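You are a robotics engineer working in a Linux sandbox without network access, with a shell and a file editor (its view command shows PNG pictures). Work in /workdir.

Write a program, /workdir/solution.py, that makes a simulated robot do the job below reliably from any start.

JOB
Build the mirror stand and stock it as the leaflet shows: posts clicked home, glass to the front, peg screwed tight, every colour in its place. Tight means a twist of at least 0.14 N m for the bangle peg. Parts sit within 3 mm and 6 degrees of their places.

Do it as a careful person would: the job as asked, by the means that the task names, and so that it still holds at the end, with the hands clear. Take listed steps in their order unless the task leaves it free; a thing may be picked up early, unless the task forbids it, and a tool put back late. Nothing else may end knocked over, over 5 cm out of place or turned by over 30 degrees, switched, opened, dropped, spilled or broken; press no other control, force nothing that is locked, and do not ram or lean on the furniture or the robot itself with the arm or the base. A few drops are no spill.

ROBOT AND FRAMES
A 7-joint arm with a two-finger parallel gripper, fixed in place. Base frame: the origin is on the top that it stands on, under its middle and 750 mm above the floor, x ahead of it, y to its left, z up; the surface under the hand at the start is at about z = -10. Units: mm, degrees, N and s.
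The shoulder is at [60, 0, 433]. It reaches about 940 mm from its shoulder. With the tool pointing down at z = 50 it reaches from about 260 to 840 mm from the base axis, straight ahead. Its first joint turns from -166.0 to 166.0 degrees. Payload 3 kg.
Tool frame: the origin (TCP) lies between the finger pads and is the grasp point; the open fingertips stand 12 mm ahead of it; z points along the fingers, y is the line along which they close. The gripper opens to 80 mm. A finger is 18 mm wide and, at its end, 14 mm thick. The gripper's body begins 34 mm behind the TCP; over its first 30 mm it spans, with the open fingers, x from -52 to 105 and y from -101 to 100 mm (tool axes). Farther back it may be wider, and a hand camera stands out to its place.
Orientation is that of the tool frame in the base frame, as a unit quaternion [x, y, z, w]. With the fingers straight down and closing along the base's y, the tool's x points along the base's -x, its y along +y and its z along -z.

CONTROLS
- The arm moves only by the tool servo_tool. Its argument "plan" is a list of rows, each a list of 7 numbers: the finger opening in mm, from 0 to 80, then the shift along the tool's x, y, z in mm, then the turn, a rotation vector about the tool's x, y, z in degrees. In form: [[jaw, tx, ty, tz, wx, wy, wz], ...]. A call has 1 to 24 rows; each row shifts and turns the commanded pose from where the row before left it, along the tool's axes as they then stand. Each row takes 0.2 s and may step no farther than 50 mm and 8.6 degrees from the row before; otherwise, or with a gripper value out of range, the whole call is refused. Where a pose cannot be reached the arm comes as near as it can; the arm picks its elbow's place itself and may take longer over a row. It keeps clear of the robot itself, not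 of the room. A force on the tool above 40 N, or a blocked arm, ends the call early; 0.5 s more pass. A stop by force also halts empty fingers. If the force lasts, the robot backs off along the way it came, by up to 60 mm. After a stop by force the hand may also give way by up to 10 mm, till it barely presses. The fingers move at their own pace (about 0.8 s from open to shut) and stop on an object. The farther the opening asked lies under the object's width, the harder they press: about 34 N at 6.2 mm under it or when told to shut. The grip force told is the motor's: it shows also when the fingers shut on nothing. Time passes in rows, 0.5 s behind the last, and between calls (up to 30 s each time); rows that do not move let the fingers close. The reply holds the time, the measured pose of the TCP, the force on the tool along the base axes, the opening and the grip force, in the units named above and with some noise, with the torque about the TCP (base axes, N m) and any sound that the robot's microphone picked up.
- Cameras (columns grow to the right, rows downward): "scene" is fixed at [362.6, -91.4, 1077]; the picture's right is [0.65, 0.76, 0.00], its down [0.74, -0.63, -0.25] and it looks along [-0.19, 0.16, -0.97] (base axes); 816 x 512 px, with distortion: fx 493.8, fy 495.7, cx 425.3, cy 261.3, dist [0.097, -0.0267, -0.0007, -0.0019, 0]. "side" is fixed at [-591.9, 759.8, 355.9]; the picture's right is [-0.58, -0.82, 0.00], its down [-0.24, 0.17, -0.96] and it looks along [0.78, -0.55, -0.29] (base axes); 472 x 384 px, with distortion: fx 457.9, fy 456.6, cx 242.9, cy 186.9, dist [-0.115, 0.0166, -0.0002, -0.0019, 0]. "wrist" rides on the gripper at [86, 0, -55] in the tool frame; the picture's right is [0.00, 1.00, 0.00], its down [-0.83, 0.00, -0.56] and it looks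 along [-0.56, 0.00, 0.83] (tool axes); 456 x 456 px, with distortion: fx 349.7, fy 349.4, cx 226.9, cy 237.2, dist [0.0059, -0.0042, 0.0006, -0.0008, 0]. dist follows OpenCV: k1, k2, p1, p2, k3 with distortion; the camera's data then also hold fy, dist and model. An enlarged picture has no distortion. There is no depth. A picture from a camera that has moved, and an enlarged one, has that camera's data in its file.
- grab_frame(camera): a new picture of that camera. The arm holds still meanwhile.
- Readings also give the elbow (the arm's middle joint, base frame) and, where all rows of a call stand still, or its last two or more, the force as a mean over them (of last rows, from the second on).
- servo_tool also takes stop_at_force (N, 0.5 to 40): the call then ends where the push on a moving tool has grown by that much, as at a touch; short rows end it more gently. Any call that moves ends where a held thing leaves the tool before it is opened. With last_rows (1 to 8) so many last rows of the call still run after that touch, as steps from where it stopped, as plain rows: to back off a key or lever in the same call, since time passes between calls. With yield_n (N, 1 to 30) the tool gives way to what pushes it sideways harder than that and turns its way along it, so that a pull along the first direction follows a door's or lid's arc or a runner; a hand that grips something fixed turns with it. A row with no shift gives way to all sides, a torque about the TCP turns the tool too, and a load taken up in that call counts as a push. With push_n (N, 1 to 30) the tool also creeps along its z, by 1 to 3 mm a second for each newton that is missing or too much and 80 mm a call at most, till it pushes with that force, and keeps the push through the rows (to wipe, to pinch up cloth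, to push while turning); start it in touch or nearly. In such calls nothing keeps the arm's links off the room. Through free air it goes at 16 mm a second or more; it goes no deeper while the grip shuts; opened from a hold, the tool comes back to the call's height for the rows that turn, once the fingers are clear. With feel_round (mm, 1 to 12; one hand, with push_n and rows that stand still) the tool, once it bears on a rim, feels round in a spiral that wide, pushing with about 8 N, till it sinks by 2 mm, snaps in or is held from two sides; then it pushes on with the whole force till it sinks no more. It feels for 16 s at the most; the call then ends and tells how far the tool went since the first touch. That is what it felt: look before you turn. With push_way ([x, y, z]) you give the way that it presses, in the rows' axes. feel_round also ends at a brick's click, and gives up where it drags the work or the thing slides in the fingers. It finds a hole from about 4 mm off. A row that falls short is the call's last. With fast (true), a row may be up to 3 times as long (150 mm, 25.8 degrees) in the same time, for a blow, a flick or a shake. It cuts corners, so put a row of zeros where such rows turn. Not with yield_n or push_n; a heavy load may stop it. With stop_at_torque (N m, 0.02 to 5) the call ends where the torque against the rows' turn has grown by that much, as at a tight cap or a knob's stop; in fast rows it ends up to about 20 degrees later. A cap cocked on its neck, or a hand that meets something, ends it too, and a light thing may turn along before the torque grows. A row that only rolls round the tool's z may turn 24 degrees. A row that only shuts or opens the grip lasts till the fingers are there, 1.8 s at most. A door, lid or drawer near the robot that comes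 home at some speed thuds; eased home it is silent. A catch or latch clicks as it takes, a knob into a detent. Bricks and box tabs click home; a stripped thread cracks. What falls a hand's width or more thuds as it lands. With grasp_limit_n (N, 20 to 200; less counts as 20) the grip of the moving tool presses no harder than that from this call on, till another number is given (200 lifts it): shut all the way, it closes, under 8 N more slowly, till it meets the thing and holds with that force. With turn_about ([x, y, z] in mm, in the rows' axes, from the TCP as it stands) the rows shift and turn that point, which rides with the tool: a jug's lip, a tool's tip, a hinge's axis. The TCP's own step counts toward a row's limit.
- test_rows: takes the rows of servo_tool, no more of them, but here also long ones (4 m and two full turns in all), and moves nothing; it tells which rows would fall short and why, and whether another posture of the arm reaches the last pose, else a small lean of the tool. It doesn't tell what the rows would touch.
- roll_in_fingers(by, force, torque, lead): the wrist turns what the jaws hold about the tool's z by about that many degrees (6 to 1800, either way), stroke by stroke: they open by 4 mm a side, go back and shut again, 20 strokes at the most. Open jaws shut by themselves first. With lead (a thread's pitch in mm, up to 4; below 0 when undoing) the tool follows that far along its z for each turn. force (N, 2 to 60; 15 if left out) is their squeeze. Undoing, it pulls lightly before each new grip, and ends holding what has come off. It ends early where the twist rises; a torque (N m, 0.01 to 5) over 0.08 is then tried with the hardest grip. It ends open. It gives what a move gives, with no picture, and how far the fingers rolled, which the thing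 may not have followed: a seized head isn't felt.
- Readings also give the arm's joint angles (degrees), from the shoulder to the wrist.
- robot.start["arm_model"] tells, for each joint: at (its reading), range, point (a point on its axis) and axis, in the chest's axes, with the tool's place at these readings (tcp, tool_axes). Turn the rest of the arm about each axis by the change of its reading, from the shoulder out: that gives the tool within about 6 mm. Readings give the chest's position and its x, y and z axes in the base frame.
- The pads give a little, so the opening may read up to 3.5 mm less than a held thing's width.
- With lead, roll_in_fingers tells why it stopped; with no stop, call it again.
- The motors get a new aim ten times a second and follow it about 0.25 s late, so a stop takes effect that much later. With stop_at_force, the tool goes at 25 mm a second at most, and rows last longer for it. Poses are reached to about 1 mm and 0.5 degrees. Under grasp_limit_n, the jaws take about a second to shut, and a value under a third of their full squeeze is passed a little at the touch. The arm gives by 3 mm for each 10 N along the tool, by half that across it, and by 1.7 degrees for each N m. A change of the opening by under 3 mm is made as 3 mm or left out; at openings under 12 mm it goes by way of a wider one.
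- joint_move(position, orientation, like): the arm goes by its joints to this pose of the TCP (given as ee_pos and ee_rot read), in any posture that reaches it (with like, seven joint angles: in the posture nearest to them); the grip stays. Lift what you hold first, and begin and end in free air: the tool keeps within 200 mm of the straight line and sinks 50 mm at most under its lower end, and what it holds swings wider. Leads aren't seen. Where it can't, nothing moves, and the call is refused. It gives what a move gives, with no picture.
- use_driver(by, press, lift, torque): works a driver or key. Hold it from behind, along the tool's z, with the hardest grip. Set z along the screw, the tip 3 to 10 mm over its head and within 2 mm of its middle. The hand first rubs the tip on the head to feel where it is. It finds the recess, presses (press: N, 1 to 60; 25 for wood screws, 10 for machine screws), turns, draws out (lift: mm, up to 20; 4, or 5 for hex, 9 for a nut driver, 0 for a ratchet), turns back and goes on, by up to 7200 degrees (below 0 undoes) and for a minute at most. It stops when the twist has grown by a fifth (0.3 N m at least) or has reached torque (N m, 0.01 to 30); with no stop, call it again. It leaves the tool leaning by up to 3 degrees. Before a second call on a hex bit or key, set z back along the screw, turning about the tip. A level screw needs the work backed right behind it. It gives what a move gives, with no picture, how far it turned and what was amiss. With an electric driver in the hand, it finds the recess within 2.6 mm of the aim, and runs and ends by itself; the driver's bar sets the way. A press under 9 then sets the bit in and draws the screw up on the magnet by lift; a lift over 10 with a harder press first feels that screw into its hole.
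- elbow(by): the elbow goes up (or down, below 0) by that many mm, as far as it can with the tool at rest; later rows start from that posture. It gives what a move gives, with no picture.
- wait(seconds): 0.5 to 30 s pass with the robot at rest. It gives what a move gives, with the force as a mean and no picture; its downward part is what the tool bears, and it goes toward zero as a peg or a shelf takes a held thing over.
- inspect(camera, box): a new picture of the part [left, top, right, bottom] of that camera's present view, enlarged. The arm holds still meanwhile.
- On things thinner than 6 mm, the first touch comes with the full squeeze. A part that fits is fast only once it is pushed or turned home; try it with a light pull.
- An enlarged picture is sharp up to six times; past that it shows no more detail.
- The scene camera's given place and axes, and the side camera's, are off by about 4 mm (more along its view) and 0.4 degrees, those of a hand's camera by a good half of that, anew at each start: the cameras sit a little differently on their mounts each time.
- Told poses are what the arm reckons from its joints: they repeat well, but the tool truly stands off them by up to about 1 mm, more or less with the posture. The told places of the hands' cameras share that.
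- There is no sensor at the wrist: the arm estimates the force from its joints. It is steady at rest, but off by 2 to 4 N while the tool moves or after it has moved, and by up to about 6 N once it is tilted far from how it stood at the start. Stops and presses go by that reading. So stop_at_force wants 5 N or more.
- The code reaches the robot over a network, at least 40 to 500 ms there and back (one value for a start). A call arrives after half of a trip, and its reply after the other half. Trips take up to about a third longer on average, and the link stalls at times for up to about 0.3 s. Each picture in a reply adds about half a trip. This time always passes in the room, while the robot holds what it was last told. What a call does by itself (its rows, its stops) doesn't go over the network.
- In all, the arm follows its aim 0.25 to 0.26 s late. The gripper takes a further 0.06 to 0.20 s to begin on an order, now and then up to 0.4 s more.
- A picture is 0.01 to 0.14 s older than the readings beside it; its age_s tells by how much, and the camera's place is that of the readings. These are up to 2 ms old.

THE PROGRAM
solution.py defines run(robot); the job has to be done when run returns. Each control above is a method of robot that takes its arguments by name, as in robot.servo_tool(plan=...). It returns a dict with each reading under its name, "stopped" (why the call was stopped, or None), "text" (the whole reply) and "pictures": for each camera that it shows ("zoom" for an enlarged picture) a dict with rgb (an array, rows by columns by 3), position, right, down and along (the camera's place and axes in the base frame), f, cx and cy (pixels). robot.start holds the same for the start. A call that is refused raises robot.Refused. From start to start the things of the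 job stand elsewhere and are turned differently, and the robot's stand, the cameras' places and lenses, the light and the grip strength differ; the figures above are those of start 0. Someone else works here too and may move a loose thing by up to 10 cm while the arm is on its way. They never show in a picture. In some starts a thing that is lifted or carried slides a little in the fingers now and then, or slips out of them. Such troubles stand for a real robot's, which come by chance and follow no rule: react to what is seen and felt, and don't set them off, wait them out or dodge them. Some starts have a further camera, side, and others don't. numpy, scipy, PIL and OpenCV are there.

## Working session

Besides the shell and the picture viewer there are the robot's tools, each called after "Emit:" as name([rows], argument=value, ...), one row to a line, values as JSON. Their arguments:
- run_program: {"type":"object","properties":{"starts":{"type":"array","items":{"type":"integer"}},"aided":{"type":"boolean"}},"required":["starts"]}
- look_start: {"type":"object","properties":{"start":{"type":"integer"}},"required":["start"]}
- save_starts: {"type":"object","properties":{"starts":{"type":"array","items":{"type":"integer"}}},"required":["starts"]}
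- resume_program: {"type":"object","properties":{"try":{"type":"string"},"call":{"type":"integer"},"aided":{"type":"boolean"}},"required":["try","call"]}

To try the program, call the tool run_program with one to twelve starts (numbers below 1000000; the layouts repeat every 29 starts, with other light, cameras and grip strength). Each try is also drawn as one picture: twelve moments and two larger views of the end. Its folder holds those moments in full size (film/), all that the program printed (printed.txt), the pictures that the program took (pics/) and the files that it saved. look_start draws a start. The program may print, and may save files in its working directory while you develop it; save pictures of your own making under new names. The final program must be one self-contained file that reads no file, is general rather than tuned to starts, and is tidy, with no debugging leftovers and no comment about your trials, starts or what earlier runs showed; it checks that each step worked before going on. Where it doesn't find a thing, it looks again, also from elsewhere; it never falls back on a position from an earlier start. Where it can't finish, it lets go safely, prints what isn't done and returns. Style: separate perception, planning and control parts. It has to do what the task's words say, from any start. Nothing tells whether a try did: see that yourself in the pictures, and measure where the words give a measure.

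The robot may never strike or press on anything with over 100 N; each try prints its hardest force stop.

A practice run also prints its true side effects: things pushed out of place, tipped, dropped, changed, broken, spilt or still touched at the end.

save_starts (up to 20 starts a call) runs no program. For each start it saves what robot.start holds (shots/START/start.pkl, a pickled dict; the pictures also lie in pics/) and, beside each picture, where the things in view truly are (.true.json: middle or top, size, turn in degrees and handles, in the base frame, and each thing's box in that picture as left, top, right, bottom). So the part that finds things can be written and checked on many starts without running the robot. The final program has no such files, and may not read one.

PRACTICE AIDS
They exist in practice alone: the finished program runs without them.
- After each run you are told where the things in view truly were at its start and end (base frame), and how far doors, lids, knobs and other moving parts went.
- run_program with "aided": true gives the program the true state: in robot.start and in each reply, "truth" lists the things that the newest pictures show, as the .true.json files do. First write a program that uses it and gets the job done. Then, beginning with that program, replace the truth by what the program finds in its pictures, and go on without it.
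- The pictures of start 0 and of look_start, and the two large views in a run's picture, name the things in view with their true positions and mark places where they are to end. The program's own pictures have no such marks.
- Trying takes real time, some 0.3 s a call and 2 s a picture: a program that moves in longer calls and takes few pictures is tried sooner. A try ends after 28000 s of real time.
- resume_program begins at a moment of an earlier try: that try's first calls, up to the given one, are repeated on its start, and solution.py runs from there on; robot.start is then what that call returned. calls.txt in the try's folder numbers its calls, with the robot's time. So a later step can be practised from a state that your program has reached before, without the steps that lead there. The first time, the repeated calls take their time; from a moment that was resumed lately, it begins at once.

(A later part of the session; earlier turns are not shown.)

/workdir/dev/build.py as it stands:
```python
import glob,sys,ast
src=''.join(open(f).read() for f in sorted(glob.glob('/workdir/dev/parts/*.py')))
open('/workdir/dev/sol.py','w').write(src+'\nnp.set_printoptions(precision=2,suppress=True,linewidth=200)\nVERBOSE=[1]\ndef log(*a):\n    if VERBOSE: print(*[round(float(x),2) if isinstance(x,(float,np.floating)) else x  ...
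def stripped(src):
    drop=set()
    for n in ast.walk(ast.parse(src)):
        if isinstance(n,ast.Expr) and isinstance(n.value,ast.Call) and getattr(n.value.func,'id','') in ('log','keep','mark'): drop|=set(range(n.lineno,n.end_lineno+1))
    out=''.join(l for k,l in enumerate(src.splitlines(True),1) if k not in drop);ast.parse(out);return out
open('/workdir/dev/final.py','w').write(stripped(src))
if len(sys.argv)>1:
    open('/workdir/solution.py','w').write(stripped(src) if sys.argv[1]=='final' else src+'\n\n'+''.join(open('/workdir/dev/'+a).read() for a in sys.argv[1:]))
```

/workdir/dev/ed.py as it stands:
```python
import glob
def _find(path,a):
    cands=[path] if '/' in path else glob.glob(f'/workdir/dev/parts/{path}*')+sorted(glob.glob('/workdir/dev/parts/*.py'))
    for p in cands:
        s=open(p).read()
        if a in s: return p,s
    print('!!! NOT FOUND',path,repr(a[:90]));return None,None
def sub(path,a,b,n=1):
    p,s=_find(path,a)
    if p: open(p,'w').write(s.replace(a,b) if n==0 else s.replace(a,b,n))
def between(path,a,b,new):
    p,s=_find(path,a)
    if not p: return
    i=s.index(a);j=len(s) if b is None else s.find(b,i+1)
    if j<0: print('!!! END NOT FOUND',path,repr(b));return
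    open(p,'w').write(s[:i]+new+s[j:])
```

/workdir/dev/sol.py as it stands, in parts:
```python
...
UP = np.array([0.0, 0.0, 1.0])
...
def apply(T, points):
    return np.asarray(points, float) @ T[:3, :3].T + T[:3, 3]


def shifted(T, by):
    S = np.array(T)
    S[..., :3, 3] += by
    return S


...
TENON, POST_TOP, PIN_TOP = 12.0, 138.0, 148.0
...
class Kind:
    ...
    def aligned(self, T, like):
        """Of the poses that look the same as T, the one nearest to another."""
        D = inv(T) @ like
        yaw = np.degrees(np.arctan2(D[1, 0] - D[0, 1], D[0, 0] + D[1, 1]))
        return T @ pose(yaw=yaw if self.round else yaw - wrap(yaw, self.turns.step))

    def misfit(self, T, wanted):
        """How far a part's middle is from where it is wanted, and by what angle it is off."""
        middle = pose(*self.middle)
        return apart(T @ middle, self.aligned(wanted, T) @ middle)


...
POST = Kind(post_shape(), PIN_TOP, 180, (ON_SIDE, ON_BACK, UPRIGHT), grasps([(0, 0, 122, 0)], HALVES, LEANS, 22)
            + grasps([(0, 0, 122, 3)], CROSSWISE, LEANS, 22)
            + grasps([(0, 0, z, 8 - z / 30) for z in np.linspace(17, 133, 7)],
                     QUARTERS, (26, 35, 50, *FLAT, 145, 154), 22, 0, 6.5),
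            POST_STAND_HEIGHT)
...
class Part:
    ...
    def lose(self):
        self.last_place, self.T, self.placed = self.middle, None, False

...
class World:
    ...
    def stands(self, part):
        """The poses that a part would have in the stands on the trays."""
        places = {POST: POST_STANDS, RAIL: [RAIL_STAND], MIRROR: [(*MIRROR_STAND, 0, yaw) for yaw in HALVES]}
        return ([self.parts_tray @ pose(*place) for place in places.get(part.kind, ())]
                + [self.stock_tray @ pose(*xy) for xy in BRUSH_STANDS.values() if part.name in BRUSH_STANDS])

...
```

```bash
cd /workdir/dev && cat parts/30_view.py parts/70_job.py; cat py.py
```

```text
# ==================================================================== perception


def log_colour(rgb):
    """Log brightness, log of red over green and log of green over blue."""
    log = np.log(rgb + 4.0)
    return np.stack([log.mean(-1), log[..., 0] - log[..., 1], log[..., 1] - log[..., 2]], -1)


class View:
    """An enlarged (hence undistorted) picture and the pose of its camera."""

    def __init__(self, picture, joints=None, cast=None):
        axes = np.column_stack([picture[k] for k in ("right", "down", "along")])
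        u, _, vt = np.linalg.svd(axes)
        self.told = np.eye(4)
        self.told[:3, :3], self.told[:3, 3] = u @ vt, picture["position"]
        self.T, self.joints, self.tool = self.told, joints, None
        self.f, self.centre = picture["f"], np.array([picture["cx"], picture["cy"]])
        self.rgb = np.asarray(picture["rgb"])
        self.size = np.array(self.rgb.shape[1::-1])
        self.log = np.log(self.blurred(0.9) + 12)
        self.blinds = Boxes()  # the robot's own parts in this picture
        self.cast = cast  # the hue that white has in this camera's wider pictures
        self._edge_maps, self._likenesses = {}, {}

    @property
    def eye(self):
        return self.T[:3, 3]

    def blurred(self, sigma):
        return cv2.GaussianBlur(self.rgb.astype(np.float32), (0, 0), sigma)

    def in_frame(self, frame):
        """The same picture, with places reckoned in another frame."""
        view = copy.copy(self)
        view.T, view.blinds = inv(frame) @ self.T, self.blinds.at(inv(frame))
        return view

    def pixels(self, in_camera):
        return self.centre + self.f * in_camera[..., :2] / np.maximum(in_camera[..., 2:], 1.0)

    def project(self, points):
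        return self.pixels(apply(inv(self.T), points))

    def inside(self, uv, margin=2.0):
        return ((uv >= margin) & (uv <= self.size - 1 - margin)).all(-1)

    def sees(self, points, blinds=Boxes()):
        return self.inside(self.project(points)) & ~(blinds + self.blinds).hide(points, self.eye)

    def edge_map(self, radius):
        """For eight directions, how clear an edge lies within a radius of each pixel, from 0 to 255."""
        radius = int(round(radius))
        if radius not in self._edge_maps:
            gx, gy = (cv2.Sobel(self.log, -1, *order) / 8 for order in ((1, 0), (0, 1)))
            xx, yy, xy = (gx * gx).sum(2), (gy * gy).sum(2), (gx * gy).sum(2)
            direction, clear = np.arctan2(2 * xy, xx - yy) / 2, (xx + yy) / (xx + yy + 0.04 ** 2)
            disc = cv2.getStructuringElement(cv2.MORPH_ELLIPSE, (2 * radius + 1,) * 2)
            maps = [cv2.dilate(clear * np.cos(direction - k * np.pi / 8) ** 8, disc) for k in range(8)]
            self._edge_maps[radius] = np.uint8([255 * cv2.GaussianBlur(m, (0, 0), 0.3 + radius / 2) for m in maps])
        return self._edge_maps[radius]

    def colour(self):
        return log_colour(self.blurred(1.0))

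    def white(self):
        """The log colour of the table, which is the commonest among bright and nearly grey pixels."""
        colour = self.colour[::4, ::4].reshape(-1, 3)
        colour = colour[colour[:, 0] > np.percentile(colour[:, 0], 40)]
        white = np.array([np.nan, *((0, 0) if self.cast is None else self.cast)])
        for radius in (0.25, 0.12, 0.08) if self.cast is None else (0.07, 0.05):
            near = norm(colour[:, 1:] - white[1:]) < radius
            if near.mean() > 0.1:
                white = np.median(colour[near], 0)
        return white

    def without_shading(self):
        """The same picture with edges only where the hue changes."""
        view = copy.copy(self)
        view.log, view._edge_maps = np.ascontiguousarray(self.colour[..., 1:]), {}
        return view

    def likeness(self, name):
        """How much each pixel looks like a colour; glass is whatever does not look like the mirror's back."""
        if name == "glass":
            return 1 - self.likeness("cream")
        if name not in self._likenesses:
            a, b, width, darkest, lightest = COLOURS[name]
            colour, along = self.colour - self.white, np.subtract(b, a)
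            light, off = colour[..., 0], colour[..., 1:] - a
            off -= np.clip(off @ along / (along @ along), 0, 1)[..., None] * along
            lit = ramp(light, darkest - 0.3, darkest) * ramp(light, lightest + 0.3, lightest)
            if len(self._likenesses) > 3:
                self._likenesses.clear()
            self._likenesses[name] = np.float32(np.nan_to_num(lit, nan=1.0) / (1 + (norm(off) / (1.4 * width)) ** 6))
        return self._likenesses[name]


def sample(image, uv):
    """Bilinear samples of an image at an array of pixel places."""
    flat = uv.reshape(-1, 2).astype(np.float32)
    width = 1024
    grid = np.pad(flat, ((0, -len(flat) % width), (0, 0))).reshape(-1, width, 2)
    values = cv2.remap(image, grid, None, cv2.INTER_LINEAR, borderMode=cv2.BORDER_REPLICATE)
    return values.reshape(grid.shape[0] * width, -1)[:len(flat)].reshape(uv.shape[:-1] + image.shape[2:])


class Trace:
    """The picture edges that lie near a shape's visible edges in one view."""

    STEPS = 41
    CLEAR = 0.03  # step in log brightness per pixel that makes a clear edge

    def __init__(self, view, shape, in_camera, reach, blinds):
        self.view = view
        rows = shape.visible(inv(in_camera)[:3, 3])
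        p = apply(in_camera, rows[:, :3])
        keep = view.inside(view.pixels(p)) & (p[:, 2] > 20)
        keep[keep] = ~(blinds + view.blinds).hide(apply(view.T, p[keep]), view.eye)
        rows, p = rows[keep], p[keep]
        self.points, self.uv = rows[:, :3], view.pixels(p)
        size = np.ptp(shape.edges.points, axis=0)
        thirds = 2.99 * (self.points - shape.edges.points.min(0)) / size.max()
        self.groups = np.array([abs(rows[:, 3:6]).argmax(1), thirds[:, size.argmax()]], int)
        self.scale = view.f / p[:, 2]
        tangent = view.pixels(p + rows[:, 3:6] @ in_camera[:3, :3].T) - self.uv
        self.length = np.minimum(norm(tangent) / self.scale, 1)
        tangent = unit(tangent)
        self.normal = tangent[:, ::-1] * (1, -1)
        parallel = (tangent @ tangent.T) ** 8 @ self.length
        self.weight = self.length / np.sqrt(1 + parallel / 6)  # rare directions count more
        self.offset = self.strength = np.zeros((0, 1))
        if len(p):
            self._find_edges(tangent, np.maximum(reach * self.scale, 4.0))

    def _find_edges(self, tangent, reach):
        offset = reach[:, None] * np.linspace(-1, 1, self.STEPS)
        spacing = offset[:, 1:2] - offset[:, :1]
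        half = np.maximum(0.7, spacing / 2)[..., None] * self.normal[:, None]
        line = self.uv[:, None] + offset[..., None] * self.normal[:, None]
        line = line + np.array([-1.5, 0, 1.5])[:, None, None, None] * tangent[:, None]
        step = norm((sample(self.view.log, line + half) - sample(self.view.log, line - half)).mean(0)) / 1.4
        left, mid, right = step[:, :-2], step[:, 1:-1], step[:, 2:]
        peak = (mid >= left) & (mid > right)
        shift = np.clip(0.5 * (right - left) / np.maximum(2 * mid - left - right, 1e-9), -0.5, 0.5)
        self.offset = offset[:, 1:-1] + shift * spacing
        self.strength = np.where(peak, mid, 0)

    def moved(self, in_camera):
        """How far each sample moves across its edge, in pixels, for another pose."""
        return ((self.view.pixels(apply(in_camera, self.points)) - self.uv) * self.normal).sum(1)

    def match(self, moved, tolerance):
        """For each sample the way to its likeliest edge, in pixels, and the trust in that edge."""
        way = self.offset - moved[:, None]
        near = np.exp(-0.5 * (way / np.maximum(tolerance * self.scale, 1.0)[:, None]) ** 2)
        best = np.arange(len(way)), (np.minimum(self.strength, 8 * self.CLEAR) ** 0.7 * near).argmax(1)
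        strength = self.strength[best]
        return way[best], near[best] * strength ** 2 / (strength ** 2 + self.CLEAR ** 2)


class Fit:
    """Adjusts the numbers x till the shapes' edges lie on the pictures' edges.

    scene(x) lists (view, shape, the shape's pose in that camera); spread is how
    far each number is expected to lie from zero, reach how far off an edge may be.
    """

    def __init__(self, scene, spread, reach=4.0, blinds=Boxes(), finest=0.4):
        spread = np.asarray(spread, float)
        self.x = np.zeros(len(spread))
        tolerance = reach / 2
        while True:
            self.traces = [Trace(*item, 2.5 * tolerance, blinds) for item in scene(self.x)]
            self._settle(scene, spread, tolerance)
            if tolerance <= finest:
                break
            tolerance = max(finest, tolerance * 0.6)
        trust = [t.match(m, finest)[1] for t, m in zip(self.traces, self._moved(scene, self.x))]
        self.trust, self.weight = np.concatenate(trust), np.concatenate([t.weight for t in self.traces])
        self.evidence = self.trust @ self.weight
        self.score = self.evidence / (self.weight.sum() + 1)

    @property
    def strict_score(self):
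        """A score that also wants edges in each direction and along the shape's whole length."""
        members = np.hstack([t.groups for t in self.traces])[:, None] == np.arange(3)[:, None]
        weakest = ((members @ (self.trust * self.weight) + 0.7) / (members @ self.weight + 1)).min(1)
        return np.mean([self.score, *np.minimum(weakest, self.score)])

    def _moved(self, scene, x):
        return [t.moved(item[2]) for t, item in zip(self.traces, scene(x))]

    def _settle(self, scene, spread, tolerance):
        scale = np.concatenate([t.scale for t in self.traces])
        length = np.concatenate([t.length for t in self.traces])
        noise = np.hypot(1.0, scale * tolerance)
        h = 0.01
        J = np.column_stack([np.concatenate(self._moved(scene, self.x + d)) / h for d in np.eye(len(spread)) * h])
        for _ in range(4):
            matches = [t.match(m, tolerance) for t, m in zip(self.traces, self._moved(scene, self.x))]
            way, trust = (np.concatenate(part) for part in zip(*matches))
            JW = J.T * (trust * length / noise ** 2)
            self.covariance = np.linalg.inv(JW @ J + np.diag(spread ** -2.0))
            self.x = self.x + self.covariance @ (JW @ way - self.x / spread ** 2)


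def refine(views, shape, T, spread, reach=3.0, blinds=Boxes(), finest=0.4, about=None):
    """The pose near T at which a shape fits the views, and that fit.

    spread gives the expected error along the base axes and about them, at a point or the shape's middle.
    """
    middle = pose(*(apply(T, shape.edges.points.mean(0)) if about is None else about))
    local, cameras = inv(middle) @ T, [inv(view.T) @ middle for view in views]

    def scene(x):
        moved = twist(x) @ local
        return [(view, shape, camera @ moved) for view, camera in zip(views, cameras)]

    fit = Fit(scene, np.maximum(spread, 1e-3), reach, blinds, finest)
    return middle @ twist(fit.x) @ local, fit


def disc_grid(radius, step):
    line = np.arange(-(radius // step), radius // step + 1) * step
    grid = np.array([(x, y, 0.0) for x in line for y in line])
    return grid[norm(grid) <= radius]


def colour_scores(views, shape, own, T, shifts=np.zeros((1, 3)), blinds=Boxes(), spots=None):
    """For each shift of a pose, the share of a shape's spots that show their colours."""
    spots = shape.spots if spots is None else spots
    total, count = np.zeros(len(shifts)), np.zeros(len(shifts))
    for view in views if len(spots) else ():
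        eye = apply(inv(T), view.eye)
        fronts = spots + (eye - spots) * shape.boxes.front(spots, eye)[:, None]
        names, fronts = shape.colours_at(fronts, own), apply(T, fronts)
        uv = view.pixels(apply(inv(view.T), fronts) + (shifts @ view.T[:3, :3])[:, None])
        shown = view.inside(uv) & ~(blinds + view.blinds).hide(fronts, view.eye)
        for name in set(names):
            total += (sample(view.likeness(name), uv[:, names == name]) * shown[:, names == name]).sum(1)
        count += shown.sum(1)
    return total / (count + 0.15 * len(spots)) if len(spots) else np.full(len(shifts), 0.8)


def edge_scores(views, shape, T, shifts, step, blinds=Boxes(), most=90):
    """For each shift of a pose, how well a shape's edges show to within half a step."""
    total, weight = np.zeros(len(shifts)), np.zeros(len(shifts))
    for view in views:
        rows = shape.visible(apply(inv(T), view.eye))
        rows = rows[np.linspace(0, len(rows) - 1, min(most, len(rows))).astype(int)]
        points = apply(T, rows[:, :3])
        shown = ~(blinds + view.blinds).hide(points, view.eye)
        if not shown.any():
            continue
        scale = view.f / norm(points.mean(0) - view.eye)
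        along = view.project(points + rows[:, 3:6] @ T[:3, :3].T) - view.project(points)
        direction = np.rint(np.arctan2(along[:, 1], along[:, 0]) * 8 / np.pi + 4).astype(int) % 8
        length = norm(along) / max(norm(along).sum(), 1e-6)
        uv = view.pixels(apply(inv(view.T), points) + (shifts @ view.T[:3, :3])[:, None])
        counts = view.inside(uv) * shown * length
        u, v = np.moveaxis(np.clip(uv + 0.5, 0, view.size - 1).astype(int), 2, 0)
        total += (view.edge_map(min(0.5 * step * scale, 20))[direction, v, u] * counts).sum(1) / 255
        weight += counts.sum(1)
    return total / (weight + 0.15)


def sweep(views, shape, poses, shifts, step, blinds=Boxes(), most=90):
    """Each of the poses shifted to where a shape's edges show best, the best of them first."""
    scores = np.array([edge_scores(views, shape, T, shifts, step, blinds, most) for T in poses])
    return [shifted(poses[k], shifts[scores[k].argmax()]) for k in np.argsort(-scores.max(1), kind="stable")]


def spun(T, angles, about=(0, 0, 0)):
    """The pose turned about the upright through one of its points, by each angle."""
    pivot = pose(*apply(T, about))
    return [pivot @ pose(yaw=a) @ inv(pivot) @ T for a in angles]


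def level_reach(shape, T):
    """How far a shape reaches sideways from its heart."""
    return norm((shape.edges.points - shape.heart) @ T[:2, :3].T).max()


def best_fit(views, shape, guesses, spread, reach, blinds=Boxes(), finest=0.4):
    """The best score and pose that any of the guesses can be refined to."""
    fits = [refine(views, shape, T, spread, reach, blinds, finest) for T in guesses]
    return max(((fit.score, T) for T, fit in fits), key=first)


class Calibration:
    """How the wrist camera sits on its mount, and by how much the joints are off their readings."""

    SPREAD = np.array([2.5] * 3 + [0.3] * 3 + [0.12] * 7)

    def __init__(self, x=np.zeros(13)):
        self.camera, self.bias = CAMERA @ twist(x[:6]), x[6:]

    def correction(self, joints):
        told, true = arm_frames([joints, joints + self.bias])[:, 7]
        return true @ inv(told)

    def place(self, view):
        view.tool = self.correction(view.joints) @ view.told @ inv(CAMERA)
        view.T = view.tool @ self.camera


def calibrate(board_views, finger_views, rough):
    """The calibration and the board's pose that explain views of the board and of the open fingers."""
    boards, fingers = [], []
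    guesses = [raised(T, dz) for T in spun(rough, np.arange(-4.5, 5, 1.5)) for dz in (-12, -6, 0, 6, 12)]
    for view in board_views:
        near = sweep([view], BOARD, guesses, disc_grid(36, 4), 4)
        score, T = best_fit([view], BOARD, near[:3], (4, 4, 4, 1, 1, 2), 7, finest=0.3)
        log('board view', score)
        if score > 0.6:
            boards.append((view, view.project(apply(T, BOARD.edges.points[::20]))))
    for view in finger_views:
        view = view.in_frame(view.T)
        near = sweep([view], FINGER_MARKS, [raised(inv(CAMERA), dz) for dz in range(-8, 9, 2)], disc_grid(9, 0.5), 0.5)
        score, T = best_fit([view], FINGER_MARKS, near[:3], (1, 1, 2, 0.3, 0.3, 0.3), 1, finest=0.15)
        log('finger view', score)
        if score > 0.55:
            fingers.append((view, view.project(apply(T, FINGER_MARKS.edges.points[::8]))))
    if len(boards) < 4 or len(fingers) < 2:
        return None, rough

    def misses(x):
        trial, board, off = Calibration(x[:13]), rough @ pose(*x[13:]), [x[:13] / Calibration.SPREAD]
        for view, uv in boards:
            trial.place(view)
            off.append((view.project(apply(board, BOARD.edges.points[::20])) - uv)[view.inside(uv)].ravel() / 1.5)
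        for view, uv in fingers:
            marks = apply(inv(trial.camera), FINGER_MARKS.edges.points[::8])
            off.append((view.pixels(marks) - uv)[view.inside(uv)].ravel() / 4)
        return np.concatenate(off)

    x = optimize.least_squares(misses, np.zeros(17)).x
    log('calibration', x, np.sqrt((misses(x) ** 2).mean()))
    return Calibration(x[:13]), rough @ pose(*x[13:])


def fit_in_hand(view, kind, held):
    """A held part's pose in the tool's frame and how well it shows there.

    Its weight may have drawn it down between the pads or swung it round; only if neither fits
    is it taken to have been pushed aside, or to have cocked.
    """
    pads = turn(x=-90)  # the frame in which the pads are level
    views, shape = [view.in_frame(view.tool @ pads)], kind.shape
    T = inv(pads) @ held
    sags = np.outer(np.arange(0, 28, 2.5), unit((view.tool @ pads)[2, :3] * (-1, -1, 0)))
    across = unit(np.cross(UP, T[:3, 2]))
    axes = [across] if kind.round else [across, np.cross(UP, across)]  # about which the part can cock

    def swung(most, step, shifts, cock=0):
        cocks = [turn(*a * axis) for a in np.arange(-cock, cock + 1, step) for axis in axes] if cock else [pose()]
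        poses = [C @ pose(yaw=a) @ T for C in cocks for a in np.arange(-most, most + 1, step)]
        return sweep(views, shape, poses, shifts, step)[:3]

    def guesses():
        firm, loose = (0.7, 0.6, 0.3, 0.4, 0.4, 0.7), (2, 2, 0.3, 0.4, 0.4, 2)
        yield 0.0, firm, [T]
        yield 0.03, firm, shifted([T] * (len(sags) - 1), sags[1:])
        yield 0.05, (0.7, 0.6, 0.3, 0.4, 0.4, 2), swung(24, 2, sags)
        if score < 0.75:
            yield 0.05 if kind.round else 0.08, (0.7, 0.6, 0.3, 1.4, 1.4, 1.4), [T] + swung(3, 1, sags, 9)
        if score < 0.6:
            yield 0.1, loose, swung(24, 1.5, disc_grid(15, 1.5)) + swung(60, 3, disc_grid(39, 3))
        if score < 0.6 and kind.round:
            yield 0.1, (2, 2, 0.3, 2, 2, 2), swung(8, 2, disc_grid(6, 2), 20)

    best, score, evidence = T, 0.0, 0.0
    for doubt, spread, poses in guesses():
        for guess in poses:
            found, fit = refine(views, shape, guess, spread, 3.0, about=(0, 0, 0))
            if fit.score - doubt > score and fit.evidence > evidence:
                best, score, evidence = found, fit.score - doubt, evidence or 0.7 * fit.evidence
    return pads @ best, score


def fit_closely(view, part, blinds, seat=None):
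    """A part's pose in a close view, or None if it does not show.

    A part that stands free may be off sideways, and one in a seat may sit too high.
    """
    shape = part.kind.shape
    if seat is None:
        yaws = np.arange(-5, 6) * 70 / max(level_reach(shape, part.T), 28)
        guesses = sweep([view], shape, spun(part.T, yaws, shape.heart), disc_grid(6, 1.2), 1.2, blinds)[:4]
        spread = (1.5, 1.5, 0.3, 0.2, 0.2, 2)
    else:
        guesses = [raised(part.T, dz) for dz in np.arange(3, min(seat.entry, 30) + 1, 3)]
        spread = (0.4, 0.4, 1.5, 1, 1, 1.5)
    fits = [refine([view], shape, T, spread, 3.0, blinds, 0.35, part.T[:3, 3]) for T in [part.T] + guesses]
    T, fit = max(fits, key=lambda item: item[1].score - apart(item[0], part.T)[0] / 100)
    colour = colour_scores([view], shape, part.colour, T, blinds=blinds)[0]
    log('check', part.name, fit.score, colour, T[:3, 3] - part.T[:3, 3], rotvec(T @ inv(part.T)))
    keep('check', view=view, name=part.name, T=T, T0=part.T, blinds=blinds)
    return T if fit.score > (0.52 if seat is None else 0.64) - 0.1 * ramp(colour, 0.1, 0.5) else None


def fit_board(views, world, blinds, about, radius=15.0, angle=3.0):
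    """The board's pose and how well it shows there; it is light and may have slid on the table."""
    shape = world.assembly()
    best, fit = refine(views, shape, world.board, (0.8, 0.8, 0, 0, 0, 0.2), 2.5, blinds, about=about)
    score, step = fit.score, 2 + radius / 30
    guesses = spun(world.board, np.arange(-angle, angle + 0.1, step / 2.5))
    for guess in sweep(views, shape, guesses, disc_grid(radius, step), step, blinds, 200)[:3]:
        slid_to, fit = refine(views, shape, guess, (3, 3, 0, 0, 0, 1), 1.5 * step, blinds, about=about)
        if fit.score > score + 0.06:
            best, score = slid_to, fit.score - 0.05
    return best, score


# ======================================================================= the job


class Job:
    def __init__(self, robot):
        self.arm, self.world = Arm(robot), World()
        self.scout = Scout(self.arm, self.world)
        self.fitter = Fitter(self.arm, self.world, self.scout)
        self.slides = []  # the poses of the things that were slid, with their shifts
        self.uneasy = False  # whether something went wrong that may have upset the work
        self.doubts = 0  # how often in a row no plan was found
        self.pressed = set()  # the parts that have been pressed home in vain since they were last taken

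    def work_on(self, parts):
        for part in parts:
            if self.world.depth_in_seat(part, part.T) and part.kind is PEG:
                return self.fitter.screw_home(part)
            if self.world.depth_in_seat(part, part.T) and part.kind is not BANGLE and part not in self.pressed:
                self.pressed.add(part)
                return self.fitter.press_home(part)
        plan = plan_step(self.world, parts)
        self.doubts = self.doubts + 1 if plan is None else 0
        if plan is None:
            for part in parts:
                part.lose()
            raise (Setback if self.doubts < 3 else DeadEnd)(f"there is no way to move the {parts[0].name}")
        if isinstance(plan, Slide):
            log('== slide', plan.T[:3, 3], plan.by)
            return self.slides.append((plan.T, self.fitter.slide(plan)))
        take, give, seat, part = plan
        log('==', part.name, take.cost, give.cost, 'lean', take.grasp.lean, take.grasp.T[:3, 3], 'h', give.height, take.q, give.q)
        self.pressed.discard(part)
        self.fitter.pick(part, take)
        return self.fitter.put(give, seat)

    def open_parts(self, names):
        return [self.world.parts[name] for name in names if not self.world.parts[name].placed]

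    def advance(self, names):
        """Does the next thing that a step needs; tells whether there was nothing left."""
        if self.uneasy:
            self.uneasy = False
            self.scout.inspect_work()
        self.scout.find_lost()
        parts = self.open_parts(names)
        if parts:
            mark(self)
            self.work_on(parts)
        return not parts

    def make_room(self):
        slide = plan_board_slide(self.world)
        if slide:
            self.fitter.slide(slide)
        return True

    def put_trays_back(self):
        """Slides a tray back that was slid aside; tells whether none is left that can be."""
        for tray in (self.world.parts_tray, self.world.stock_tray):
            back = -sum((by for T, by in self.slides if T is tray), np.zeros(3))
            for by in np.outer((0.95, 0.8, 0.65, 0.5), back) if norm(back) > 25 else ():
                slide = Slide(tray, by)
                if slides_freely(self.world, slide) and plan_hand(self.world, slide):
                    self.slides.append((tray, self.fitter.slide(slide)))
                    return False
        return True

    def persist(self, tries, action, *arguments):
        """Repeats an action till it tells that it is through, recovering from setbacks."""
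        for _ in range(tries):
            try:
                if action(*arguments):
                    return True
            except (Setback, ValueError) as setback:
                print("Setback:", setback)
                with contextlib.suppress(Setback):
                    self.recover(setback)
        return False

    def recover(self, setback):
        """Gets the hand empty, and keeps in mind where things went wrong."""
        fitter = self.fitter
        self.arm.set_jaw(self.arm.jaw)
        self.uneasy = not isinstance(setback, Moved) and len(self.open_parts(KINDS)) < len(KINDS)
        if not fitter.has_dropped() and self.scout.target is not None and not isinstance(setback, Moved):
            self.world.mishaps.append(self.scout.target)
        if fitter.part is not None:
            fitter.set_down()

    def do(self):
        if not self.persist(3, self.scout.survey):
            raise DeadEnd("not all things on the table could be made out")
        self.persist(2, self.make_room)
        for _ in range(3):
            for names in STEPS:
                if not self.persist(10 + 5 * len(names), self.advance, names):
                    raise DeadEnd("a step does not work out")
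            self.persist(6, self.put_trays_back)
            self.persist(3, self.scout.inspect_work)
            if not self.open_parts(KINDS):
                return


def run(robot):
    job = Job(robot)
    try:
        job.do()
    except DeadEnd as reason:
        print("Stopping:", reason)
        job.persist(6, job.put_trays_back)
        job.persist(3, job.scout.withdraw)
    left = [part.name for part in job.open_parts(KINDS)]
    print("Not done: " + ", ".join(left) if left else "The mirror stand is built and stocked.")
from vis import *
R=[]
for p in sorted(glob.glob('/workdir/runs/0*/kept.pkl')):
    run=p.split('/')[3].replace('_start','.')
    if int(run[:3])<47: continue
    f=open(p,'rb');W=None
    while True:
        try: d=pickle.load(f)
        except EOFError: break
        if d['tag']=='mark': W=d['world']
        if d['tag']=='check' and 'post' in d['name'] and W:
            tr=W['f']['parts_tray']
            if norm(d['T'][:2,3]-tr[:2,3])>110: continue
            ts=[t for t in d['truth'] if 'post' in t['name']]
            if not ts: continue
            t=min(ts,key=lambda t:norm(t['centre'][:2]-d['T'][:2,3]));y=[v for k,v in t.items() if 'turn' in k or 'yaw' in k][0]
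            R.append((run,d['n'],wrap(yaw_of(d['T'])-y,90),wrap(yaw_of(d['T0'])-y,90),wrap(yaw_of(tr)-y,90),norm(apply(d['T'],POST.middle)[:2]-t['centre'][:2]),norm(apply(d['T0'],POST.middle)[:2]-t['centre'][:2]),np.degrees(np.arccos(min(1,d['T'][2,2])))))
        if d['tag']=='check' and d['name']=='mirror': break
A=np.array([r[2:] for r in R]);print(len(A));print(np.percentile(abs(A),[50,90,97,100],axis=0).round(2))
for r in R:
    if abs(r[2])>1.3 or r[7]>1.2 or r[0]=='059.233': print(r[:2],np.round(r[2:],1))
```

```bash
cd /workdir/dev && grep -n "def present_seat" -A14 parts/52_plan2.py; grep -n "stands(" parts/*.py; python3 py.py
```

```text
123:def present_seat(world, part, T):
124-    """The seat that a part at T has to be lifted out of; it cannot lie lower than what bears it."""
125-    depth, points = world.depth_in_seat(part, T), apply(T, part.kind.shape.edges.points)
126-    sunk = 0.0 if depth else np.clip((world.floor(points) - points[:, 2]).max(), 0, 2.5)
127-    return Seat(raised(T, sunk), depth or part.kind.stand * (T[2, 2] > 0.9))
128-
129-
130-def free_places(world, part, attitudes, near):
131-    """Seats on the table, tray or board where a part has room, handiest first."""
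132-    places = [world.parts_tray @ pose(x, y) for x in (-70, 0, 70) for y in (-48, 0, 48)]
133-    places += [world.board @ pose(x, y, -BOARD_THICKNESS) for x in range(-550, 551, 100) for y in (-125, -215, -305)]
134-    places += [world.board @ pose(x, y) for x, y in ((-50, 12), (10, 12), (135, 20), (-140, 48), (0, 30))]
135-    places = np.array([T @ A for T in places for A in attitudes])
136-    room = box_clearance(part.kind.shape.boxes, shifted(places, 12 * UP), world.obstacles(part) + STAND)
137-    level = box_clearance(part.kind.shape.boxes.grown(1.0), shifted(places, 3.5 * UP), world.fixtures())
parts/20_kit.py:436:    def stands(self, part):
parts/34_finder.py:109:    homes = [finder.seat] * part.taken + world.stands(part)
parts/52_plan2.py:147:        empty = [T for T in world.stands(part) if norm(taken - T[:3, 3]).min() > 15]
144
[[0.4  0.52 0.27 1.2  0.77 0.16]
 [1.34 1.25 0.52 1.92 1.34 0.37]
 [2.95 1.6  0.64 2.32 1.69 0.49]
 [4.31 2.23 0.68 2.44 2.47 1.06]]
('047.118', 130) [-3.   0.1  0.3  1.5  1.   0.4]
('047.140', 123) [-1.9 -1.  -0.5  0.4  0.4  0.2]
('048.204', 134) [-3.1 -0.6  0.3  1.8  1.2  0.2]
('049.207', 96) [-1.6 -0.5 -0.4  0.9  0.5  0.2]
('050.219', 85) [3.4 0.5 0.4 1.1 0.7 0.6]
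('050.223', 124) [-1.8  0.2  0.3  0.6  0.5  0.2]
('050.228', 102) [-1.5 -1.5 -0.5  1.6  1.4  0.4]
('054.202', 93) [-2.7 -1.8  0.1  1.2  0.4  0.1]
('054.306', 121) [1.6 0.4 0.3 0.3 0.1 0.2]
('059.233', 97) [-1.9  0.   0.2  2.2  1.6  0.1]
('059.233', 125) [-4.3 -2.1  0.2  1.6  2.   1.1]
('059.234', 98) [-1.7  0.1  0.2  1.5  1.5  0. ]
('059.235', 98) [-1.4 -1.2  0.4  1.8  0.7  0.1]
('059.240', 118) [-3.1 -0.  -0.5  1.7  1.   0.1]
('059.240', 146) [-2.7 -0.7 -0.5  1.1  0.8  0.2]
```

```bash
cd /workdir/dev && cat parts/34_finder.py; cat dr.sh; cat ev2.sh
```

```text
CERTAIN, SURE, LIKELY = 0.66, 0.57, 0.45  # scores of a sighting
LEVEL, TILTED = (3, 3, 0.3, 0.1, 0.1, 6), (3, 3, 3, 3, 3, 6)  # how far a first guess may be off


class Finder:
    """Looks for one shape in some views, by its colours and its edges."""

    STEP = 4.0

    def __init__(self, views, shape, own=None, blinds=Boxes(), seat=None):
        self.views, self.shape, self.own, self.blinds, self.seat = views, shape, own, blinds, seat

    @classmethod
    def of(cls, part, views, world):
        return cls(views, part.kind.shape, part.colour, world.solids(part).grown(-0.5), world.seat(part).T)

    def views_of(self, T, most=4):
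        """The views that show a pose best."""
        points = apply(T, self.shape.edges.points[::5] * 0.9 + 0.1 * self.shape.heart)
        shares = np.array([view.sees(points + 2 * UP, self.blinds).mean() for view in self.views])
        worth = shares * [min(view.f / norm(points.mean(0) - view.eye), 1.5) for view in self.views]
        return [self.views[k] for k in np.argsort(-worth)[:most] if shares[k] > 0.3 and worth[k] > 0.5 * worth.max()]

    def settle(self, views, T, spread):
        """The score and the pose of the nearest fit."""
        T, fit = refine(views, self.shape, T, spread, 1.5 * self.STEP, self.blinds, 0.8)
        colour = colour_scores(views, self.shape, self.own, T, blinds=self.blinds)[0]
        seated = self.seat is not None and apart(T, self.seat)[0] < 6 and T[2, 2] > 0.9
        free = seated or box_clearance(self.shape.boxes, T, self.blinds)[0] > -4
        return free * (fit.strict_score + 0.2 * (colour - 0.8)) * ramp(colour, 0.05, 0.35), T

    def near(self, T, shifts, yaws, spread, tries=2):
        """The best sighting among the shifts and turns of a pose."""
        return self.among(self.views_of(T), spun(T, yaws, self.shape.heart), shifts, spread, tries)

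    def askew(self, T, about, angle, radius, rise):
        """The best sighting among the tilts of a pose about one of its points, shifted sideways and upward."""
        pivot, reach = pose(*apply(T, about)), norm(self.shape.edges.points - about).max()
        tilts = disc_grid(angle, np.degrees(1.5 * self.STEP / reach))
        shifts = np.vstack([disc_grid(radius, self.STEP) + z * UP for z in np.arange(0, rise + 1, self.STEP)])
        return self.among(self.views_of(T), [pivot @ turn(*tilt) @ inv(pivot) @ T for tilt in tilts], shifts, TILTED, 5)

    def among(self, views, poses, shifts, spread, tries):
        guesses = []
        for S in poses if views else ():
            scores = (edge_scores(views, self.shape, S, shifts, self.STEP, most=60)
                      * colour_scores(views, self.shape, self.own, S, shifts, spots=self.shape.spots[:30]) ** 0.5)
            guesses.append((scores.max(), shifted(S, shifts[scores.argmax()])))
        guesses = sorted(guesses, key=lambda guess: -guess[0])[:tries]
        sightings = [self.settle(self.views_of(S) or views, S, spread) for score, S in guesses if score > 0.15]
        return max(sightings, key=first, default=(0.0, None))

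    def patches(self, T, radius, floor, possible):
        """Patches round a pose where the colour of the shape's heart shows, plainest first: a pose and shifts each."""
        shape, n = self.shape, int(radius / self.STEP)
        cells = np.stack([*np.mgrid[-n:n + 1, -n:n + 1], np.zeros((2 * n + 1,) * 2)], 2)
        shifts = self.STEP * cells.reshape(-1, 3)
        shifts[:, 2] = floor(apply(T, shape.heart) + shifts)
        if len(shape.spots):
            colour = shape.colours_at(shape.heart[None], self.own)[0]
            spots = shape.spots[np.argsort(abs(norm(shape.spots - shape.heart) - 11))[:8]]
            points = apply(T, spots) + shifts[:, None]
            pixels = ((view, view.project(points)) for view in self.views)
            shown = np.sort([(sample(view.likeness(colour), uv) * view.inside(uv)).mean(1) for view, uv in pixels], 0)
        else:
            shown = np.sort([edge_scores([view], shape, T, shifts, self.STEP, most=30) for view in self.views], 0)
        shown = shown[-3:].mean(0)
        hopeful = np.flatnonzero(shown > 0.1)
        shown[hopeful] *= possible(apply(T, shape.heart) + shifts[hopeful])
        for _ in range(5):
            peak = shown.argmax()
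            if shown[peak] < 0.15:
                return
            away = norm((shifts - shifts[peak])[:, :2])
            reach = np.clip(norm(shape.edges.points - shape.heart).max(), 30, 110)
            labels = ndimage.label(((shown > 0.45 * shown[peak]) & (away < reach)).reshape(cells.shape[:2]))[0]
            patch = ndimage.binary_dilation(labels == labels.flat[peak], iterations=2).ravel()
            yield shifted(T, shifts[peak]), shifts[patch] - shifts[peak]
            shown[patch] = 0


def yaw_steps(shape, T, span):
    """Turns about the upright that are fine enough to search for a shape."""
    count = np.radians(span) * max(level_reach(shape, T), 35) / (1.5 * Finder.STEP)
    return np.linspace(0, span, 1 + int(count), endpoint=False)


def come_to_rest(finder, world, attitude, score, T):
    """A sighting checked against what bears the part: it rests level, unless a rim is under it."""
    shape, fixtures = finder.shape, world.fixtures()
    middle = shape.edges.points.mean(0)
    level = pose(yaw=yaw_of(T @ inv(attitude))) @ attitude
    level = shifted(level, (apply(T, middle) - apply(level, middle)) * (1, 1, 0))
    level = raised(level, world.floor(apply(T, [middle]))[0])
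    options = [(score - 0.12, T), finder.settle(finder.views_of(T) or finder.views, level, LEVEL)]
    if box_clearance(shape.boxes, level, fixtures)[0] < -2.5:
        again = finder.near(raised(level, 5), disc_grid(level_reach(shape, T) / 2, 3), np.arange(-4, 5, 2), TILTED, 3)
        options += [(score - 0.03, T) for score, T in ((score, T), again) if score]
    options = [(score * ramp(box_clearance(shape.boxes, T, fixtures)[0], -16, -4), T) for score, T in options]
    return max(options, key=first)


def sightings(views, world, part, centre, radius):
    """Scores and poses at which a part may be: in its stands, then at rest within a radius of a point."""
    kind = part.kind
    finder = Finder.of(part, views, world)
    homes = [finder.seat] * part.taken + world.stands(part)
    at_home = [finder.near(home, disc_grid(4, 2), (0,), (1.5, 1.5, 0.3, 0.8, 0.8, 1.5)) for home in homes]
    for score, T in sorted(at_home, key=first, reverse=True):
        yield 1.15 * score, T
    for attitude in kind.attitudes:
        start = shifted(attitude, (centre - apply(attitude, kind.shape.heart)) * (1, 1, 0))
        span = (0 if kind.round else kind.turns.step) if attitude[2, 2] > 0.9 else 360
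        for T, shifts in finder.patches(start, radius, world.floor, lambda points: finder.blinds.distance(points) > 0):
            score, T = finder.near(T, shifts, yaw_steps(kind.shape, T, span), TILTED)
            if score > 0.25:
                score, T = come_to_rest(finder, world, attitude, score, T)
                yield score * part.credit(T) - 0.03 * (attitude is not kind.attitudes[0]), T


def askew_sightings(views, world, part, rough):
    """Scores and poses at which a fallen part may lean in its seat or lie propped on something, near a rough pose."""
    finder, shape, seat = Finder.of(part, views, world), part.kind.shape, world.seat(part)
    if norm(apply(rough, shape.heart) - apply(seat.T, shape.heart)) < part.kind.height:
        yield finder.askew(seat.T, (0, 0, 0), 25, 4, min(seat.entry, 24))
    for start in spun(rough, (0, 180), part.kind.middle):
        score, T = finder.askew(start, part.kind.middle, 45, 16, 20)
        if score and -6 < box_clearance(shape.boxes, T, world.obstacles(part))[0] < 3:
            yield (score - 0.12) * part.credit(T), T


def locate(views, world, part, centre, radius):
    """The first certain sighting of a part, or else the best."""
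    best = (0.0, None)
    for sighting in sightings(views, world, part, centre, radius):
        best = max(best, sighting, key=first)
        if best[0] > CERTAIN:
            return best
    if part.taken and best[0] > 0.3:
        return max([best, *askew_sightings(views, world, part, best[1])], key=first)
    return best


def relocate(views, world, part, least=0.38):
    """A part's pose near where it was: None if it is gone, the old one if the views do not show the place."""
    finder = Finder.of(part, views, world)
    views = finder.views_of(part.T)
    if len(views) < 2:
        return part.T
    score, T = finder.settle(views, part.T, LEVEL)
    log('relocate', part.name, score, *apart(T, part.T))
    return T if score > least else None


def locate_leaflet(views, world):
    def behind_board(points):
        return apply(inv(world.board), points)[:, 1] > BOARD_HALF[1]

    finder = Finder(views, LEAFLET)
    found = [finder.near(T, shifts, np.arange(-15, 16, 3.0), (4, 4, 0, 0, 0, 3))
             for T, shifts in finder.patches(world.board @ LEAFLET_PLACE, 220, lambda points: 0.0, behind_board)]
    return max(found, key=first, default=(0.0, None))


def locate_tray(views, shape, rough, radius=66):
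    finder = Finder([view.without_shading() for view in views], shape)
    return finder.near(rough, disc_grid(radius, Finder.STEP), np.arange(-12, 12.1, 1.2), (4, 4, 0, 0, 0, 2), 3)


def relocate_tray(views, shape, T):
    """A tray's pose as the views show it; it has moved far only if it shows clearly better there."""
    views = [view for view in views if view.sees(apply(raised(T, 2), shape.edges.points), Boxes()).mean() > 0.6]
    near, far = (locate_tray(views, shape, T, radius) for radius in (4, 110))
    score, found = far if far[0] > near[0] + 0.1 else near
    log('tray shift', found is not None and len(views) > 1 and score > 0.42 and int(apart(found, T)[0] / 3) * 3, score)
    return found if len(views) > 1 and score > 0.42 and apart(found, T)[0] > 2 else T
cd /workdir/dev; python3 build.py; export OMP_NUM_THREADS=1 OPENBLAS_NUM_THREADS=1
echo "$@" | xargs -n ${N:-1} -P 2 python3 drop.py 2>&1
r=$1; shift
for s in "$@"; do echo "--- $s"; grep -h "Setback\|slipped\|Stopping\|hidden\|off the path\|TRUE MOVE\|TRUE SLIDE\|== slide\|above 40\|CRASH${G:+\|$G}" ../runs/${r}_start$s/printed.txt | grep -v "has shifted" | sed 's/  */ /g; s/\.0\([],]\)/\1/g' | cut -c1-${W:-120} | head -${N:-14}; done
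```

```bash
cd /workdir/dev && python3 - <<'EOF'
from ed import *
sub('20','''    @property
    def tops(self):''','''    def squared(self, post, T):
        """A post's pose, turned like its stand if it is in one; the turn of so slim a part shows poorly."""
        for stand in self.stands(post):
            if max(np.divide(POST.misfit(T, stand), (5, 7))) < 1:
                return shifted(POST.aligned(stand, T), apply(T, POST_TOP * UP) - apply(stand, POST_TOP * UP))
        return T

    @property
    def tops(self):''')
sub('62','''            part.lose()
        part.T = T
        return T is not None
''','''            part.lose()
        else:
            part.T = self.world.squared(part, T) if part.kind is POST else T
        return T is not None
''')
EOF
python3 build.py dev.py; cat cfg.json; (time bash dr.sh 0 1 2 3 4 5 6 7 8 9 10 11 12 13 14 15 16 17 18 19 20 21 22 23 24 25 26 27 28) > /tmp/dr_all.txt 2>&1; cut -c1-170 /tmp/dr_all.txt | tail -40
```

```text
{"aided":1,"setbacks":8}
1
0 lip8/l5
3
2 lay:banpe up:banpe
5 lay:banpe up:banpe lay:blabr
6
7 Slide21t bla8/l90
8 lay:banpe up:banpe
4 tray30(68s) lay:blabr
9 up:blabr
10
11
12 up:banpe
13 tray65 top9/l50
14 tray130
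15 lay:blabr
16
17
18
19 lay:blabr
21
22 tray160 lay:blabr
23
24
25 up:banpe lay:blabr
20 tray21 lay:banpe up:banpe tray85(60s) Slide65t
26 lay:banpe up:banpe
27 up:blabr
28 lay:blabr

real	5m34.546s
user	10m40.398s
sys	0m8.974s
```

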